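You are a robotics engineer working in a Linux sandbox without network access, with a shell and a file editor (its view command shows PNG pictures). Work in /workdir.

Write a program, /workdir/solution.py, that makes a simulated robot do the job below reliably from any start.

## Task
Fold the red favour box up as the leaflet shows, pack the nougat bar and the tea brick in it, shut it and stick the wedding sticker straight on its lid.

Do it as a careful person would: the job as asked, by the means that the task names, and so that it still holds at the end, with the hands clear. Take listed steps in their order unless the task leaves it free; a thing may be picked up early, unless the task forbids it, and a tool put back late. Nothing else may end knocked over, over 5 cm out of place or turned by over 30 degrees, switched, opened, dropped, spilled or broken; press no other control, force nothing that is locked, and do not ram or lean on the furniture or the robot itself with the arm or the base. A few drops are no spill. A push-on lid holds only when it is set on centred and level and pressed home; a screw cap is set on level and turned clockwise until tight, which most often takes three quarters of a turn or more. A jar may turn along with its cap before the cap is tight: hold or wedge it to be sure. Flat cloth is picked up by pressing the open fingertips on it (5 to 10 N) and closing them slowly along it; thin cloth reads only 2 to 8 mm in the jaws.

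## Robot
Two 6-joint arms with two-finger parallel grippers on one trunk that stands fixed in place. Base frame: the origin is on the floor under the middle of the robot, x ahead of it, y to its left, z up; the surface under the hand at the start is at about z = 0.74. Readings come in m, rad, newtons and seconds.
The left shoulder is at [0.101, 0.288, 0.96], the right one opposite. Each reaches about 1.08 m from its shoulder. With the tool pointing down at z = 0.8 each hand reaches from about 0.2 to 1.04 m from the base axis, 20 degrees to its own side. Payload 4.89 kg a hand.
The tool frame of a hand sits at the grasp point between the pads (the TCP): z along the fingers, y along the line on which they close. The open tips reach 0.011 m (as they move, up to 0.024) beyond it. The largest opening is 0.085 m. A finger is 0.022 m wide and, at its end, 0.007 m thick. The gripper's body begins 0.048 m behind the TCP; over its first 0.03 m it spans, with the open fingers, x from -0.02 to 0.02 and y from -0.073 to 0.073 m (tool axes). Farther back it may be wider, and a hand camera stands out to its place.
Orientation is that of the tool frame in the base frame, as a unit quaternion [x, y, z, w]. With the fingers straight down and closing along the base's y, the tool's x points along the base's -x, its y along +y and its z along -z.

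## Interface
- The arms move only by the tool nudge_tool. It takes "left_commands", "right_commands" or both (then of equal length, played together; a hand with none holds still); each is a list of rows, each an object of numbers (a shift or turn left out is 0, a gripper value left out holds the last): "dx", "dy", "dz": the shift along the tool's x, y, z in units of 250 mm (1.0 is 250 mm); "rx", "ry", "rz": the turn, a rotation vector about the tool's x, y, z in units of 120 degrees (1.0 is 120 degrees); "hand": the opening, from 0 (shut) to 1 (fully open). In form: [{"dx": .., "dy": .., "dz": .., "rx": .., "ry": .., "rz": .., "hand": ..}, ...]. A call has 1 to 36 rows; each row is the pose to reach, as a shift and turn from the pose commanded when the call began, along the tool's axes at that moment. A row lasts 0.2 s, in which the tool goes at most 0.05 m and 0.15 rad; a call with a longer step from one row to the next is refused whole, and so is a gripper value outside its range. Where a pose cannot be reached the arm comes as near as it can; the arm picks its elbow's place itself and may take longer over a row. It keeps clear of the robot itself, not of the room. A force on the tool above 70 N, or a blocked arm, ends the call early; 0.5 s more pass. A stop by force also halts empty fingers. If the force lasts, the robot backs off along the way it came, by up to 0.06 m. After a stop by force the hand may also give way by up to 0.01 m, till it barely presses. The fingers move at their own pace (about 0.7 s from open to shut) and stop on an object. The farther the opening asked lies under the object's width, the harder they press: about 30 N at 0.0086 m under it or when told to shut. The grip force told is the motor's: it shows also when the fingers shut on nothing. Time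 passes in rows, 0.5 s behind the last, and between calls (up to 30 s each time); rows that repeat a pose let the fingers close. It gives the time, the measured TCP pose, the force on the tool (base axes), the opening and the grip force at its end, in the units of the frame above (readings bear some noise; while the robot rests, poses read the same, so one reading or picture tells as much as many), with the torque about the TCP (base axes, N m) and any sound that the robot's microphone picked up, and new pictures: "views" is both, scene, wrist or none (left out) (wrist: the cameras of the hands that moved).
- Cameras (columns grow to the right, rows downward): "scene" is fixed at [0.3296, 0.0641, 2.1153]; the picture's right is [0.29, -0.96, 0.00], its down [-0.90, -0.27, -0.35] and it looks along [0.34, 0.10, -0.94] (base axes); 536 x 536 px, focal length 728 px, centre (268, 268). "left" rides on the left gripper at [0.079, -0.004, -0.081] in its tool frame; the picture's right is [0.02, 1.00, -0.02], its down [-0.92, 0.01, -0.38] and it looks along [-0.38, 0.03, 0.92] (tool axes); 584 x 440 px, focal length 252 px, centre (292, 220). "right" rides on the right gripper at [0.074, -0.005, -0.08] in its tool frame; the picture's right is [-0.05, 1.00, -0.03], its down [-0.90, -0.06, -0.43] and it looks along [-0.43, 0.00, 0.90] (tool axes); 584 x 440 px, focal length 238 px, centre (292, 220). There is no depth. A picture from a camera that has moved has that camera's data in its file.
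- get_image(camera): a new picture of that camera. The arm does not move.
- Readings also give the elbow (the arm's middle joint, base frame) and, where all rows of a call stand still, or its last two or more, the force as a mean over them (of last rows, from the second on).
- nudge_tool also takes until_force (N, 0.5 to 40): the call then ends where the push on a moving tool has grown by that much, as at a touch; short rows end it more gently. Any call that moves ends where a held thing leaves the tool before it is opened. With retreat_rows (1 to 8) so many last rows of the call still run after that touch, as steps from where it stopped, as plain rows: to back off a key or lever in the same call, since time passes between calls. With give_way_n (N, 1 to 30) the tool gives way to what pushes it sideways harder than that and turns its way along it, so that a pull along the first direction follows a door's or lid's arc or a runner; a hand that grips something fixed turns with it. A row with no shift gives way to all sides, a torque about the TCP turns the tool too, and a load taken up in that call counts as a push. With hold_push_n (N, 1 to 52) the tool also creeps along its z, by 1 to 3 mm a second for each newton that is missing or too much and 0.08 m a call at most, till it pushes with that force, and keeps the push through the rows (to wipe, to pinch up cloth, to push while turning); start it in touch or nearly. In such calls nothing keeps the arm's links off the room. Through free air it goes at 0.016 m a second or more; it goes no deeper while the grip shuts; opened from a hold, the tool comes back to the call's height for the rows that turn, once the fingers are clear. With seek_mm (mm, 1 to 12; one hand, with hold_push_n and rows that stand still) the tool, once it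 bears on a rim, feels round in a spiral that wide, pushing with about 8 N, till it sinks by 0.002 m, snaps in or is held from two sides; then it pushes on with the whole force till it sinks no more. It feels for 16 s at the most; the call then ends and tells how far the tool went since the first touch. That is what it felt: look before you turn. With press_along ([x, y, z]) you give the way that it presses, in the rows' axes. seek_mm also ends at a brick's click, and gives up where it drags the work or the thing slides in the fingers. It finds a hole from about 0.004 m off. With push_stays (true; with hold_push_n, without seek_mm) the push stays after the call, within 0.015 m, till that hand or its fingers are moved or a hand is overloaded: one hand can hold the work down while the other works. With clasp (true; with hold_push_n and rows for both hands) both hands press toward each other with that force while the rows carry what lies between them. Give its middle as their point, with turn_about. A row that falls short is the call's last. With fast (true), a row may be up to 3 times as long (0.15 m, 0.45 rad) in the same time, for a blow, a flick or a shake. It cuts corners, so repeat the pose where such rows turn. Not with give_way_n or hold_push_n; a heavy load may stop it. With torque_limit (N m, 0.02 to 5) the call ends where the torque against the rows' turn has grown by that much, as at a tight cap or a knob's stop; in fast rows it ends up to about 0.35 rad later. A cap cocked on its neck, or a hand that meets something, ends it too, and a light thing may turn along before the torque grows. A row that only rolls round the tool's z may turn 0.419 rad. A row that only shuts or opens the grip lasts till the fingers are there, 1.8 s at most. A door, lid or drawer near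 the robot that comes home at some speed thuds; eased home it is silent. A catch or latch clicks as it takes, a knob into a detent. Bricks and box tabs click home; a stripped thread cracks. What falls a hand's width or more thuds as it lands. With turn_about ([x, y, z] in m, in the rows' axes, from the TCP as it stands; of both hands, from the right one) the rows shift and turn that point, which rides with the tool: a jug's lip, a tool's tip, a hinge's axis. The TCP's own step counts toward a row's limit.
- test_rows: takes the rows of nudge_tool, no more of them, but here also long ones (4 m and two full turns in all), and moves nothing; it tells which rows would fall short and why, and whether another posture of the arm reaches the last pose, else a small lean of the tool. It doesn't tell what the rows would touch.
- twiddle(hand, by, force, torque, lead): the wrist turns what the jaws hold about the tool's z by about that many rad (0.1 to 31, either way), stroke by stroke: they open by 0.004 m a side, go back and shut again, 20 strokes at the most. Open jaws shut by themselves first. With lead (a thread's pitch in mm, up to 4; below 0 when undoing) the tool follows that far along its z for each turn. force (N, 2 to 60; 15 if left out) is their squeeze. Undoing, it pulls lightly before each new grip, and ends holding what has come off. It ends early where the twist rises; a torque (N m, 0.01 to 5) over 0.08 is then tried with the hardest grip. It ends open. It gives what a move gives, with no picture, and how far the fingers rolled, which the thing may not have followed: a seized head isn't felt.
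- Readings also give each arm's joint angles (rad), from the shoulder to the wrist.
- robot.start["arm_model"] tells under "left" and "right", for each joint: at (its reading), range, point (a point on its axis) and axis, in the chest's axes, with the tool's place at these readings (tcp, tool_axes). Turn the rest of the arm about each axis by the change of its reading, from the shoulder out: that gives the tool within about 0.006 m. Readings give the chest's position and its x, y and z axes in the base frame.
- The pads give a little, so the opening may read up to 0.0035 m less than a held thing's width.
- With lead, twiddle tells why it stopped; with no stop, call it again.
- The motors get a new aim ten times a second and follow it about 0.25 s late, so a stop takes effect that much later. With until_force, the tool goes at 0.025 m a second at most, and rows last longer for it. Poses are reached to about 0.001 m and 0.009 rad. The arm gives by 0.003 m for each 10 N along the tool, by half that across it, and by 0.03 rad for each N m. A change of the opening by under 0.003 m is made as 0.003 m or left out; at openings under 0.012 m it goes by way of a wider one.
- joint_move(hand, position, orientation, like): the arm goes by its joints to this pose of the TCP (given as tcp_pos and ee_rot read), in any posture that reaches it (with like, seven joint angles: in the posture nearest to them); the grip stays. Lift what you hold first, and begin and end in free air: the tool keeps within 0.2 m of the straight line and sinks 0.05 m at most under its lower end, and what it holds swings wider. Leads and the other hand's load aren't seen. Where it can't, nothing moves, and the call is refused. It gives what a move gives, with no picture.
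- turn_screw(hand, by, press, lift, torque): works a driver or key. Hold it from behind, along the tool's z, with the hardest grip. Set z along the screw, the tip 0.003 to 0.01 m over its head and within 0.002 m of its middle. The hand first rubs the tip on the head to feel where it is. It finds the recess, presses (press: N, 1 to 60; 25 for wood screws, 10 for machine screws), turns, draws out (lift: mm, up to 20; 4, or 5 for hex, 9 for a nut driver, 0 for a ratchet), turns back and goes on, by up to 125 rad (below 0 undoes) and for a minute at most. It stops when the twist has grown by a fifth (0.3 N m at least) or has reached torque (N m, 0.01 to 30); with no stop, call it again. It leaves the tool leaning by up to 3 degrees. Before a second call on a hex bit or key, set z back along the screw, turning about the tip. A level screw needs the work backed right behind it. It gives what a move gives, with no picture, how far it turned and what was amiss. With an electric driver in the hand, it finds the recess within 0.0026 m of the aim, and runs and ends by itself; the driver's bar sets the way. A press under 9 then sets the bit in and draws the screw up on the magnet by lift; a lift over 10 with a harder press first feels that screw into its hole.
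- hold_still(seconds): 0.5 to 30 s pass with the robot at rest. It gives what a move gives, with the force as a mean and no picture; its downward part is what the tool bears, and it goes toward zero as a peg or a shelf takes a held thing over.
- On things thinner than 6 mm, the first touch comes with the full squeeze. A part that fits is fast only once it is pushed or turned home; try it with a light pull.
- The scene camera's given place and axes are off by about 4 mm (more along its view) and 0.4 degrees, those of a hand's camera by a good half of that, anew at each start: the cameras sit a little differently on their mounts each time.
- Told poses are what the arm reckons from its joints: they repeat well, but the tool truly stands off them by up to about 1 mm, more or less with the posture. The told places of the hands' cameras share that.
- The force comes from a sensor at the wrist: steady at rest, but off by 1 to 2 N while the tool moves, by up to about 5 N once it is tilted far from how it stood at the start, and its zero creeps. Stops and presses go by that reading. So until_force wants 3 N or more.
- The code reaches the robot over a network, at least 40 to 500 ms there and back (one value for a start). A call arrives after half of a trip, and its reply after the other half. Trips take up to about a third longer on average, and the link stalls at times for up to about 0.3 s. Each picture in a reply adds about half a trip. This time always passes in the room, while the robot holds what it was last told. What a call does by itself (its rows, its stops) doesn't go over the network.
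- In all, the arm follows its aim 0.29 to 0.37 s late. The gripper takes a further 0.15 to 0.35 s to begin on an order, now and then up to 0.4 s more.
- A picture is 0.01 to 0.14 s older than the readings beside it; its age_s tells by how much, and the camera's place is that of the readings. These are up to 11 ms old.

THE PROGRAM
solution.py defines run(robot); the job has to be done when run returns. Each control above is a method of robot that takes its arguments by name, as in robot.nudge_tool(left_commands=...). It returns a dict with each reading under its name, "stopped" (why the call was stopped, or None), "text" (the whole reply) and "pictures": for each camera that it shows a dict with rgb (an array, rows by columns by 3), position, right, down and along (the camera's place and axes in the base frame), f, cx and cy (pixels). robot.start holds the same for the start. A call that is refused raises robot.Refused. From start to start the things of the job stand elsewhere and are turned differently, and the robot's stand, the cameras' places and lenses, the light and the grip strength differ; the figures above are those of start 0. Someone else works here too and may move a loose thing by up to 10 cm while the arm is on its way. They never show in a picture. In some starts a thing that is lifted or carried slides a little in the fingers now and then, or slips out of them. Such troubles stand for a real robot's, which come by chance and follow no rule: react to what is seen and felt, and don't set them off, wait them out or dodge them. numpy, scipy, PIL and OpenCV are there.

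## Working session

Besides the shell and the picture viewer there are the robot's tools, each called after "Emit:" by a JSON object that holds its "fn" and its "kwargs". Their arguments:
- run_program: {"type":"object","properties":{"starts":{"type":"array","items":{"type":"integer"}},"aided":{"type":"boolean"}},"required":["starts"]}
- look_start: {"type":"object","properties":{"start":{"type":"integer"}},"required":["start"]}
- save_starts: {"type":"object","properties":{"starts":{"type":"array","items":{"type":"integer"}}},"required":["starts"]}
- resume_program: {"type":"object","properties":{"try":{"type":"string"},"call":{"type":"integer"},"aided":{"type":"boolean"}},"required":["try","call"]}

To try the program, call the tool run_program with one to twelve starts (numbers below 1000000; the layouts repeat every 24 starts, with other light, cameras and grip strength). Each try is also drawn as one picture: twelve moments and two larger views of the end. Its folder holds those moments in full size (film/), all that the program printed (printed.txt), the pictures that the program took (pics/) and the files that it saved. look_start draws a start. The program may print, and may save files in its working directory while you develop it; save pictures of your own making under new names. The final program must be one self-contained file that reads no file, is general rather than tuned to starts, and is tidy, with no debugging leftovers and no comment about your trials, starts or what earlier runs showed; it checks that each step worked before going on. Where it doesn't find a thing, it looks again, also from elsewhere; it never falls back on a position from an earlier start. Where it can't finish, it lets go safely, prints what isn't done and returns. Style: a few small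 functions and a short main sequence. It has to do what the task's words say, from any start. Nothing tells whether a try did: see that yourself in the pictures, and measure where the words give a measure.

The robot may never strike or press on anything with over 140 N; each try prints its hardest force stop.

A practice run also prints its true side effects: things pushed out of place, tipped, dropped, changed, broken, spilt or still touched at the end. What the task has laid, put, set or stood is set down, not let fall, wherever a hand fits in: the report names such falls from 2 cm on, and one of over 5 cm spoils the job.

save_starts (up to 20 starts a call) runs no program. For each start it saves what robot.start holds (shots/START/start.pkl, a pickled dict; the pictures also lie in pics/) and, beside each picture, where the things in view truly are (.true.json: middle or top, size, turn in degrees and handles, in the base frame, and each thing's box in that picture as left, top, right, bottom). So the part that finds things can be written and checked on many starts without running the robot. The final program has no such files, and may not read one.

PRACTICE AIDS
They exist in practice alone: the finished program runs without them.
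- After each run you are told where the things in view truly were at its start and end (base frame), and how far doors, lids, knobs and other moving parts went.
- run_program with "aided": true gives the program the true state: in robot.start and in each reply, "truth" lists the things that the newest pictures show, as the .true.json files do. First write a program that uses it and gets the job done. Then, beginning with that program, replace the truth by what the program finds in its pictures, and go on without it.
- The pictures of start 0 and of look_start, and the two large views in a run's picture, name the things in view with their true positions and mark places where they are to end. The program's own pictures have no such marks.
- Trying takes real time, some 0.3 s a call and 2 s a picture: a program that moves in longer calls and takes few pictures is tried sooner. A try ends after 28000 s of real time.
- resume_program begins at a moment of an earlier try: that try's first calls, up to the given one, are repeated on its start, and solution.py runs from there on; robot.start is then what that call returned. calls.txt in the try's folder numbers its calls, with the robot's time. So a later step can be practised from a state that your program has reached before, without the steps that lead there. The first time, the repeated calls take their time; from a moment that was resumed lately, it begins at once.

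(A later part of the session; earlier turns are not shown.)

```bash
cd /workdir && cat src/d_fold.py
```

```text
def bear_on(hand, frame, place, axes, gap, force):
    """Comes down on this place and keeps pressing on it."""
    hand.move(frame, (place + 30 * Z, axes, gap), (place + 15 * Z,))
    check(hand.touch(frame, -25 * Z, 4), 'the card is not under the hand')
    hand.press(force)


def let_go(hand, frame, height):
    hand.shift(frame, 20 * Z, step=10)
    hand.shift(frame, (height - hand.tip(frame)[2]) * Z)


def hold_side_flap(job, side, spin):
    box, hand = job.box, job.hand[side]
    place, axes = np.array([0, side * (box.L / 2 + box.H + 28), CARD]), tool(spin, 0, side * 6)
    hand.move(box, (place + [-10, 0, 107], axes, 55))
    bear_on(hand, box, place, axes, 55, 45)


def hold_floor(job, side):
    box, hand = job.box, job.hand[side]
    place, axes = np.array([35 - box.W / 2, side * (box.L / 2 - 72), CARD]), tool(0, -8, side * 8)
    hand.move(box, ((-40, side * 120, 100), axes, 0), ((-32, place[1], 100),))
    bear_on(hand, box, place, axes, 0, 45)


def grip_side(job, side):
    box, hand = job.box, job.hand[side]
    place = np.array([32 - box.W / 2, side * (box.L / 2 - 3.5), box.H - 18])
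    hand.move(box, (place + 50 * Z, tool(0, -25), 34))
    hand.move(box, (place,), (None, None, 0), *[STILL] * 5, step=12)
    check(6 < hand.width < 13, 'the side wall is not between the fingers')


def hold_rim(job, side, force=40):
    """Bears on the outer edge of a side wall, clear of the lid and of what goes into the box."""
    box, hand = job.box, job.hand[side]
    place = np.array([-14, side * (box.L / 2 + 5), box.H])
    hand.move(box, (place + [0, side * 30, 60], tool(-90 * side, 0, side * 25), 44), (place + 12 * Z,))
    check(hand.touch(box, -20 * Z), 'the rim is not under the hand')
    hand.press(force, box.axes @ [0, -side * .2, 0])


def stand_by(job, side):
    """The open hand waits over its end of the box, from where its camera sees the walls."""
    job.hand[side].move(job.box, ((-20, side * (job.box.L / 2 + 45), 125), tool(0, -10, side * 10), 85))


def leave_box(job, side):
    box, hand = job.box, job.hand[side]
    if 2 < hand.width < 14:
        hand.grip(26)
    let_go(hand, box, box.H + 40)
    hand.move(box, ((-30, side * (box.L / 2 + 65), 120),))
    stand_by(job, side)


def change_hands(job, side):
    leave_box(job, -side)
    job.look()
    grip_side(job, side)


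def nearer_hand(job):
    return max(SIDES, key=lambda side: job.hand[side].slack(job.box, 130 * X, tool()) + 20 * side)


def pinch(hand, box, *way):
    hand.move(box, *way, (None, None, 0), *[STILL] * 6, step=10)
    check(.8 < hand.width < 6, 'the card is not between the fingers')


def front_wall_inset(job):
    """How far the middle part of the front wall's edge lies within the table."""
    box = job.box
    return job.edge.local(box.world([(-box.W / 2 - box.H, y, 0) for y in (-35, 35)]))[:, 0].max()


def draw_to_edge(job, side):
    """Drags the blank until its front wall overhangs the table, and keeps it down."""
    box, hand = job.box, job.hand[side]
    place = np.array([box.W / 2 - 37, side * 25, CARD])
    for _ in range(4):
        bear_on(hand, box, place, tool(-90 * side, 0, side * 35), 50, 12)
        hand.push(job.edge, -Z, 12, (hand.tip(job.edge) - max(front_wall_inset(job) + 20, 0) * X,), step=5, push_stays=True)
        hand.press(40)
        job.look()
        if np.linalg.norm(hand.tip(box) - place) < 12 and front_wall_inset(job) < -12:
            return
        let_go(hand, box, 50)
    raise Trouble('the blank does not slide')


def take_front_wall(job, side):
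    """Lifts the front wall from below and takes hold of it."""
    box, hand = job.box, job.hand[side]
    crease = np.array([-box.W / 2, side * 26, 0])

    def under_edge(angle, off=0):
        axes = tool(0, np.interp(angle, [20, 55], [-22, 0]))
        return crease + box.H * (Z * sin(angle) - X * cos(angle)) + axes @ [11 + off, 0, 12], axes, 0

    for _ in range(3):
        hand.move(box, (crease + [-box.H - 25, side * 40, 90], tool(0, -22), 0), under_edge(0, 12))
        hand.move(box, *map(under_edge, span(0, 85, 5)), *[STILL] * 10, step=6)
        hand.move(box, (crease + [-box.H - 15, 0, box.H],), (crease + [-38, 0, box.H + 15], tool(-90 * side, 0, side * 15), 60))
        if job.angle(('wall', FRONT), 45, 0) > 25:
            return pinch(hand, box, (crease + [-35, 0, 22],), (crease + [-20, 0, 24],), (crease + (box.H - 22) * Z,))
    raise Trouble('the front wall does not come up')


def reach_lacking(job, spot, first):
    """By how much the farthest moves of the folding would fall short with the blank at this spot."""
    L, W, H = job.box.L, job.box.W, job.box.H
    poses = [(-first, (W / 2 + H + 38, -first * 70, 80), tool(0, 0, -first * 35)),
             (first, (W / 2 + .8 * (H + W) + 20, first * (L / 2 + 15), 125), tool(0, -15, first * 42)),
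             (first, (.85 * W, first * 26, W + H - 25), tool(0, 0, first * 15)), (LEFT, (-20, 0, 90), tool(0, 10))]
    poses += [(side, (W / 2 + 32, side * (L / 2 + 65), 70), tool(0, 0, side * 52)) for side in SIDES]
    return sum(2 * max(15 - job.hand[side].slack(spot, tip, axes), 0) for side, tip, axes in poses)


def crowding(spot, things, areas):
    """How far the things come into these areas (near x, far x, half width) about the spot."""
    x, y, _ = spot.local([thing.outline() for thing in things]).T
    depths = [np.minimum(np.minimum(x - near, far - x), wide - abs(y)) for near, far, wide in areas]
    return np.maximum(np.max(depths, axis=(0, 1)), 0).sum()


def best_spot(job):
    """Where the blank lies well on the table, in reach of both hands and clear of the other things."""
    box, edge, (L, W, H) = job.box, job.edge, (job.box.L, job.box.W, job.box.H)
    sticker, bars = job.sticker(), job.loose_bars(2)
    feeder = Block(sticker.world(40 * X), sticker.yaw, np.add(FEEDER, 10 * X))
    blank = [(-W / 2, W / 2, L / 2 + 2 * H + 8), (-W / 2 - 20, 1.5 * W + H - 20, L / 2 + 47), (0, 1.5 * W + 2 * H - 9, L / 2 - 16)]
    fingers = [(-25, 25, L / 2 + H + 105), (0, W / 2 + 60, L / 2 + 80)] + [(a - 10, b + 10, c + 10) for a, b, c in blank]
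    hands = [(-70, 70, L / 2 + 2 * H + 80), (0, W / 2 + 110, L / 2 + 190), (0, W / 2 + H + 80, 200), (0, 2 * (W + H) - 40, L / 2 + 30)]
    corners = [(-W / 2 + back, side * y, 0) for side in SIDES for back, y in ((0, L / 2), (30, L / 2 + 2 * H))]
    depth, across, _ = edge.local(box.origin)
    start = edge.world([min(depth, depth - front_wall_inset(job) - 20), across, 0])

    def cost(spot):
        halfway = Frame((spot.origin + start) / 2, (spot.yaw + box.yaw) / 2)
        return (3 * max(32 - edge.local(spot.world(corners))[:, 0].min(), 0) + 4 * crowding(spot, [feeder], hands)
                + 3 * crowding(spot, bars, fingers) + crowding(halfway, [feeder, *bars], blank)
                + .03 * np.linalg.norm(spot.origin - start) + .05 * abs(spot.yaw - box.yaw))

    spots = [Frame(edge.world([x, across + y, 0]), edge.yaw + turn) for x in span(depth + 10, W / 2 + 28, 12)
             for y in span(-240, 240, 15) for turn in span(-24, 24, 3)]
    best = (np.inf,)
    for least, spot in sorted(zip(map(cost, spots), spots), key=lambda entry: entry[0]):
        if least >= best[0]:
            break
        for first in SIDES:
            best = min(best, (least + reach_lacking(job, spot, first), spot, first), key=lambda entry: entry[0])
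    return best[1:]


def slide_blank(job, side, spot):
    """Draws the blank to the spot by its front wall."""
    box, hand, other = job.box, job.hand[side], job.hand[-side]
    let_go(other, box, 30)
    other.move(box, ((40, -side * 70, 70), None, 0))
    other.move(spot, ((0, -side * 240, 130), tool(0, -10, -side * 20)))
    tip, axes = hand.tip(box), hand.axes(box)
    hand.shift(box, 3 * Z)
    hand.move(spot, (tip + 3 * Z, axes), (tip,), step=10, turn=2.5)
    box.origin, box.yaw = spot.origin, spot.yaw
    box.folds['wall', FRONT] = 90
    job.look(('wall', FRONT))


def break_back_crease(job, side):
    """Swings the floor up by the front wall while the lid is held down, and lays it back."""
    box, hand, other = job.box, job.hand[side], job.hand[-side]
    centre, x = hand.tip(box) + box.W * X, box.W / 2 + box.H + 38

    def swing(first, last):
        hand.move(box, *[(centre + box.W * (Z * sin(angle) - X * cos(angle)),) for angle in span(first, last, 5)])

    other.move(box, ((x - 50, -side * 90, 110), tool(0, -10, -side * 30), 0), ((x, -side * 60, 80), tool(-90 * side, -5, -side * 35)))
    bear_on(other, box, np.array([x, -side * 60, CARD]), tool(-90 * side, 0, -side * 35), 0, 30)
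    swing(0, 110)
    hand.wait(5)
    swing(110, 65)
    let_go(other, box, 40)
    other.move(box, ((x, -side * 110, 95),), ((x - 40, -side * 190, 130),))
    swing(65, 0)


def wall_point(box, end, angle, y, radius=None):
    """Where the shut fingertips are when they bear on the outside of a long wall."""
    radius = radius or box.H - 11
    return np.array([end * (box.W / 2 + 11 + radius * cos(angle) + 1.5 * sin(angle)), y,
                     CARD + radius * sin(angle) - 1.5 * cos(angle)])


def overfold_wall(job, hand, end, way, outlook):
    """Presses a long wall far past upright, and farther if it springs back too much."""
    box, angle = job.box, 149
    for _ in range(3):
        arc = [(wall_point(box, end, a, hand.side * 35),) for a in span(133, angle, 3)]
        hand.move(box, *way, *arc, step=12)
        for _ in range(5):
            miss = hand.tip(box)[2] - arc[-1][0][2] if hand.force(box)[2] < 45 else 0
            hand.move(box, (hand.tip(box) - .9 * miss * Z,), *[STILL] * 4)
        hand.move(box, *way[::-1], *outlook, step=15)
        rest = job.angle(('wall', end), 85, 50)
        if rest > 82 or angle == 162:
            break
        angle = min(angle + 85 - rest, 162)
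        hand.move(box, *outlook[::-1])
    check(75 < rest < 100, 'a long wall does not stay upright')


def raise_back_wall(job, side):
    box, hand = job.box, job.hand[side]
    edge, radius = side * (box.L / 2 - 16), box.H + box.W + 5

    def under_lid(angle, short=0):
        lean = np.interp(angle, [40, 90], [-15, 0])
        axes = tool(0, lean, side * np.interp(angle, [50, 90], [42, 55]))
        place = box.W / 2 * X + radius * (X * cos(angle) + Z * sin(angle)) + rot(Y, lean) @ [11, edge, -15]
        return place + axes[:, 2] * (25 - short), axes, 0

    check(job.angle(('wall', BACK), 55, 20) > 38, 'the back wall does not come up')
    hand.move(box, under_lid(35, 70), *map(under_lid, span(35, 108, 5)), (wall_point(box, BACK, 108, edge, 140),))
    way = [(wall_point(box, BACK, angle, edge), tool(0, 0, side * 55)) for angle in (65, 108, 120, 133)]
    overfold_wall(job, hand, BACK, [*way[1:], (wall_point(box, BACK, 133, side * 35), tool(0, 0, side * 25))], way[:1])
    behind = box.W / 2 + 55
    hand.move(box, ((behind, edge, 70),), ((behind, edge + side * 30, 90),), ((behind - 5, side * 180, 110),), step=15)


def raise_front_wall(job, side):
    box, hand = job.box, job.hand[side]
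    before = -box.W / 2 - 75
    way = [(wall_point(box, FRONT, angle, side * 35),) for angle in span(50, 133, 12)]
    hand.move(box, ((-40, side * 190, 100), tool(0, -10, side * 15)), ((before, side * 35, 90),),
              ((before, side * 35, 15), tool(0, 0, side * 10)), way[0])
    overfold_wall(job, hand, FRONT, way, [(way[0][0] + 55 * Z,), ((-25, side * 70, 115), tool(0, -10, side * 10))])


def fold_long_walls(job, side, spot):
    """One hand folds, the other keeps the blank down; that one is left on its side flap."""
    box, hand = job.box, job.hand[side]
    draw_to_edge(job, -side)
    take_front_wall(job, side)
    slide_blank(job, side, spot)
    break_back_crease(job, side)
    job.hand[-side].move(box, ((0, -side * (box.L / 2 + box.H + 28), 110), tool(0, 0, -side * 10)))
    hold_side_flap(job, -side, 90 * side)
    hand.grip(70)
    box.folds['wall', FRONT] = 50
    hand.move(box, (hand.tip(box) + [-20, 0, 50],), ((0, side * 190, 150), tool(0, -10, side * 45), 0))
    raise_back_wall(job, side)
    raise_front_wall(job, side)


def turn_front_ear(job, side):
    """Takes the ear between the fingers and turns it in about its crease."""
    box, hand = job.box, job.hand[side]

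    def at(angle, gap=4.5, lift=0):
        turn = rot(Y, box.folds['wall', FRONT] - 91) @ rot(Z, -side * angle)
        crease = np.array([-box.W / 2, side * (box.L / 2 - 3.5), lift])
        return crease + turn @ [0, side * (.45 * box.W - 13), box.H - 27], turn @ tool(90 * side), gap

    now = box.folds['ear', FRONT, side]
    hand.move(box, at(now, 44, 55), at(now, 44), at(now), *[STILL] * 4, *map(at, span(now, 140, 8)), *[STILL] * 15)
    hand.move(box, *map(at, span(140, 82, 8)), at(82, 16), STILL, STILL, at(82, 16, 60))


def sweep_back_ear(job, side):
    """The shut fingers pass under the lid's wing, come behind the ear and sweep it round."""
    box, hand = job.box, job.hand[side]
    behind = 24 + box.H * cos(min(box.folds['wall', BACK], 90)) / 2 - .45 * box.W * sin(min(box.folds['ear', BACK, side], -10))
    way = [((box.W / 2 + x, side * (box.L / 2 - 3.5 + y), z), tool(0, lean_x, side * lean_y), 0)
           for x, y, z, lean_x, lean_y in [
               (-30, 72, 75, 0, 48), (behind, 62, 42, 0, 48), (behind, 26, 15, 0, 50), (0, 28, 15, -3, 50),
               (-20, 26, 16, -10, 49), (-34, 16, 20, -16, 42), (-38, 4, 22, -20, 30), (-38, -12, 20, -20, 25),
               (-34, -23, 15, -21, 20), (-28, -30, 11, -23, 15)]]
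    hand.move(box, ((-50, side * (box.L / 2 + 40), 110), tool(0, -5, side * 25), 0), *way[:3])
    hand.move(box, *way[3:], *[STILL] * 20, step=6)
    hand.move(box, *way[-2:4:-1], ((0, side * (box.L / 2 + 40), 50),), step=15)


def fold_ears(job, side):
    stand_by(job, side)
    job.box.folds.update({('ear', end, side): -12 for end in ENDS})
    for end, fold in ((FRONT, turn_front_ear), (BACK, sweep_back_ear)):
        job.angle(('ear', end, side), -12, -50)
        for _ in range(3):
            fold(job, side)
            stand_by(job, side)
            if job.angle(('ear', end, side), 85, -50) > 60:
                break
        check(job.box.folds['ear', end, side] > 45, 'an ear does not stay folded in')


def lift_flap(box, hand, crease, outward, length, axes, force):
    """The shut fingers bear on the flap's cut edge and carry it up round its crease."""
    def ray(angle):
        return outward * cos(angle) + Z * sin(angle)

    edge = crease + outward * (length + 11)
    hand.move(box, (edge - 20 * outward + 45 * Z, axes, 0), (edge - 20 * outward + 12 * Z,))
    hand.touch(box, -11 * Z)
    level = np.clip(hand.tip(box)[2] - 2.3, 0, 2) * Z
    hand.move(box, (edge - 20 * outward + 7 * Z,), (edge + 6 * outward + 7 * Z,), (edge + 6 * outward + level,), step=7)
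    hand.move(box, (edge + 5 * outward + level,))
    hand.touch(box, -18 * outward, 3.5)
    hand.touch(box, -5 * Z, 6)
    hand.push(box, -ray(10), force, *[STILL] * 8, push_stays=True)
    centre = hand.tip(box) - length * outward
    for first, last, step in ((0, 12, 1.5), (12, 32, 3), (32, 54, 4), (54, 74, 4)):
        arc = [(centre + length * ray(angle),) for angle in span(first, last, step)[1:]]
        hand.push(box, -ray((first + last) / 2), force, *arc, push_stays=True)
        if np.linalg.norm(hand.tip(box) - centre) < length - 22:
            break
    hand.wait(2)
    hand.shift(box, 20 * Z + 3 * outward)


def raise_outer_wall(job, side):
    """Lifts the end of the side flap, takes hold of it and pulls the outer wall upright."""
    box, hand, out = job.box, job.hand[side], side * Y
    crease = out * (box.L / 2 + box.H + 3.4)
    for force in (15, 18, 21, 21):
        hand.move(box, (crease + 40 * out + 110 * Z, tool(-90 * side), 0))
        lift_flap(box, hand, crease, out, box.H + 1, tool(-90 * side), force)
        hand.move(box, (crease + 44 * out + (box.H + 15) * Z, tool(), 70))
        if job.angle(('inner', side), 35, 0) > 20:
            break
    else:
        raise Trouble('a side flap does not come up')
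    pinch(hand, box, (crease + 44 * out + 16 * Z, tool(0, 0, side * 20)), (crease + 26 * out + 20 * Z,),
          (crease + 3 * out + (box.H - 20) * Z, tool(0, -6)))
    centre = hand.tip(box) - box.H * out
    hand.move(box, *[(centre + box.H * (out * cos(angle) + Z * sin(angle)),) for angle in span(0, 86, 5)], *[STILL] * 15)
    hand.grip(50)
    hand.shift(box, 40 * Z + 20 * out)
    box.folds.update({('outer', side): 48, ('rim', side): 2, ('inner', side): 34})


def crease_rim(job, side):
    """Tips the inner wall over into the box and presses the rim between the two walls flat."""
    box, hand = job.box, job.hand[side]

    def at(out, up):
        return (-6, side * (box.L / 2 + out + 11), box.H + up), tool(-90 * side, -12), 0

    hand.move(box, at(95, 70), at(95, 10))
    hand.move(box, at(50, 0), at(20, 16), at(-4, 22), at(-14, 14), step=10)
    hand.push(box, -Z, 35, *[STILL] * 5, push_stays=True)
    hand.push(box, -Z, 35, (hand.tip(box) - side * 7 * Y,), *[STILL] * 20, step=1.5, push_stays=True)
    job.rep('pressed', 's' + hand.name[0], [side])
    hand.move(box, at(-15, 10), at(0, 20), at(60, 20), step=10)


def roll_inner_wall(job, side):
    """Straddles both walls of the side and shuts them on the ears."""
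    box, hand, high = job.box, job.hand[side], job.box.H - 14

    def at(angle, radius, lean, gap, short=0):
        axes = tool(0, -7, side * lean)
        outside = np.array([3, side * (box.L / 2 + radius * cos(angle) + 2), 1.5 + radius * sin(angle)])
        return outside - side * axes[:, 1] * max(gap, 11) / 2 - short * axes[:, 2], axes, gap

    hand.move(box, at(42, high, 45, 55, 50), STILL)
    hand.move(box, at(45, high, 45, 55), at(60, high, 45, 55), at(75, high, 38, 54), at(89, high, 25, 52),
              at(90, high - 3, 0, 52), at(90, high - 16, 0, 48), at(90, 22, 0, 36), STILL, step=5, turn=4)
    for wide in (30, 20, 20, 20):
        hand.move(box, at(90, 14.5, 0, wide), STILL, STILL, STILL, step=3)
        hand.move(box, at(90, 15.5, 0, 14), at(90, 16.5, 0, 10), at(90, 22.5, 0, 10), step=.5)
        job.rep('shut', 's' + hand.name[0], [side])
        if hand.width < 11.5:
            return
    raise Trouble('an inner wall does not go down')


def press_tabs_home(job, side):
    """While the fingers keep the two walls together, the hand leans till its palm presses the rim down."""
    box, hand = job.box, job.hand[side]
    for gap in (10, 8.5, 11):
        hand.move(box, ((box.W / 2 - 26, hand.tip(box)[1] + .15 * hand.force(box)[1], box.H - 30), tool(0, -40), gap), step=3, turn=4)
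        hand.push(box, -Z, 50, *[STILL] * 12, push_stays=True)
        job.rep('palm', 's' + hand.name[0], [side])
        if hand.clicks >= 2:
            break
    check(hand.clicks, 'the tabs of a side wall do not click home')
    hand.shift(box, 4 * Z)
    hand.grip(24)
    hand.push(box, -Z, 50, *[STILL] * 15)
    job.rep('open', 's' + hand.name[0], [side])
    hand.shift(box, 60 * Z - 30 * X)


def fold_side(job, side):
    box = job.box
    leave_box(job, side)
    hold_floor(job, -side)
    job.look()
    raise_outer_wall(job, side)
    let_go(job.hand[-side], box, 110)
    if ('outer', -side) in box.folds:
        grip_side(job, -side)
    else:
        hold_side_flap(job, -side, 90 * side)
    job.look(('outer', side), ('inner', side))
    job.hand[side].clicks = 0
    crease_rim(job, side)
    roll_inner_wall(job, side)
    press_tabs_home(job, side)
    stand_by(job, side)
    box.folds.update({(flap, side): 90 for flap in ('outer', 'rim', 'inner')})
    box.folds.update({flap: 90 for end in ENDS for flap in (('wall', end), ('ear', end, side))})
    check(job.angle(('outer', side), 90, 50) > 84, 'a side wall does not hold')


def sweep_wing(job, side, depth):
    """The shut fingers come behind the wing and sweep it round till it nearly lies on the lid."""
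    box, hand = job.box, job.hand[side]
    way = [((box.W / 2 + x, side * (box.L / 2 - 10.4 + y), box.H + 2.5 + z), tool(0, lean_x, side * lean_y), 0)
           for x, y, z, lean_x, lean_y in [
               (-58, 85, 52, 0, 50), (30, 80, 50, 0, 50), (30, 32, 32, 0, 50), (0, 32, 32, -3, 50),
               (-24, 28, 32, -10, 48), (-38, 14, 34, -16, 44), (-40, 0, 36, -20, 40), (-38, -14, 36, -24, 35),
               (-30, -28, 36, -28, 25), (depth - 19, -36, 36, -30, 15)]]
    hand.move(box, *way[:3])
    hand.move(box, *way[3:], *[STILL] * 20, step=6)
    job.rep('held', 'slr', [side])
    hand.move(box, *way[-2:4:-1], ((0, side * (box.L / 2 + 40), box.H + 50),), step=15)


def fold_wing(job, side):
    depth = -6
    for _ in range(3):
        sweep_wing(job, side, depth)
        stand_by(job, side)
        rest = job.angle(('wing', side), 90, -10)
        if rest > 87:
            return
        depth = min(depth + (91 - rest), 6)
    check(rest > 80, 'a wing of the lid does not stay folded')


def lid_point(box, lid, tuck, radius, off=0):
    """A point on the tuck flap, or off its outer face, at these angles of the lid and the flap."""
    def ray(angle):
        return Z * cos(angle) - X * sin(angle)

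    return [box.W / 2, 0, box.H + 2.5] + (box.W - 3) * ray(lid) + radius * ray(lid + tuck) + off * ray(lid + tuck - 90)


def fold_tuck_flap(job, side):
    """Holds the tuck flap and bends it forward while the lid leans back, out of the way of the packing."""
    box, hand = job.box, job.hand[side]

    def at(part, gap=0, off=0):
        lid, tuck = -68 * part, 112 * part
        return lid_point(box, lid, tuck, box.H - 32 + off) + side * 20 * Y, tool(-90 * side, -lid - tuck, side * 20), gap

    hand.move(box, ((-20, side * 120, 280), at(0)[1], 70), at(0, 70, 45))
    pinch(hand, box, at(0, 70))
    hand.move(box, *map(at, span(0, 1, .05)), *[STILL] * 15)
    hand.move(box, *map(at, span(1, .58, .07)), at(.58, 30), STILL, STILL, at(.58, 30, 50))
    box.folds.update({'lid': -35, 'tuck': 62})
    hand.move(box, ((-30, side * 150, 230), tool(0, -15, side * 10)))
    stand_by(job, side)
    job.look('lid', 'tuck')
    check(box.folds['tuck'] > 45, 'the tuck flap does not stay folded')


def fold_box(job):
    box, hands = job.box, job.hand
    spot, first = best_spot(job)
    fold_long_walls(job, first, spot)
    fold_ears(job, first)
    hold_side_flap(job, first, -90 * first)
    let_go(hands[-first], box, 110)
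    fold_ears(job, -first)
    fold_side(job, first)
    fold_side(job, -first)
    fold_wing(job, -first)
    change_hands(job, -first)
    fold_wing(job, first)
    side = nearer_hand(job)
    if side != first:
        change_hands(job, first)
    fold_tuck_flap(job, side)
    leave_box(job, -side)


def tuck_lid_in(job, side):
    """Straddles the lid and its tuck flap, guides the flap in behind the front wall and presses the lid down."""
    box, hand = job.box, job.hand[side]

    def at(lid, tuck):
        radius = min(box.H - 24, (box.W - 3) * cos(lid) - 7)
        lean = np.interp(lid, [-30, 0, 20, 54, 64, 75], [15, 0, 0, 20, 20, 12])
        front, across, normal = lid_point(box, lid, tuck, radius, 2.5), rot(Y, -lean) @ X, rot(Y, -lid) @ X
        gap = (lid_point(box, lid, 0, 0, 1.5) - front) @ normal / (across @ normal) if lid > 0 else radius + 2
        return front + across * gap / 2 + side * 25 * Y, tool(-90 * side, -lean), gap

    place, axes, gap = at(box.folds['lid'] - 4, box.folds['tuck'] - 17)
    hand.move(box, ((-30, side * 120, 260), axes, gap), (place + [-20, 0, 55],), (place + 30 * Z,), (place,))
    way = [(-20, 75), (0, 88), (20, 102), (32, 110), (44, 118)]
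    hand.move(box, *[at(lid, tuck) for lid, tuck in way if lid > box.folds['lid'] - 4], at(50, 120), step=8)
    job.rep('above', 's' + hand.name[0], [side])
    if not hand.move(box, at(57, 120), at(63, 117), at(69, 111), at(75, 104), step=4, until_force=15):
        job.rep('in', 's' + hand.name[0], [side])
        hand.move(box, ((18 - box.W / 2, side * 25, box.H + 12), tool(-90 * side, 0, side * 5), 50), step=4, until_force=30)
        hand.touch(box, -14 * Z, 10)
        hand.push(box, -Z, 15, *[STILL] * 25)
        job.rep('closed', 's' + hand.name[0], [side])
    hand.shift(box, 85 * Z, step=10)


def shut_lid(job):
    box, side = job.box, nearer_hand(job)
    for _ in range(3):
        job.look('lid', 'tuck')
        hold_rim(job, -side)
        tuck_lid_in(job, side)
        stand_by(job, side)
        leave_box(job, -side)
        box.folds['tuck'] = 80
        if job.angle('lid', 90, 35) > 80:
            return box.folds.update(lid=90, tuck=90)
    raise Trouble('the lid does not stay shut')
```

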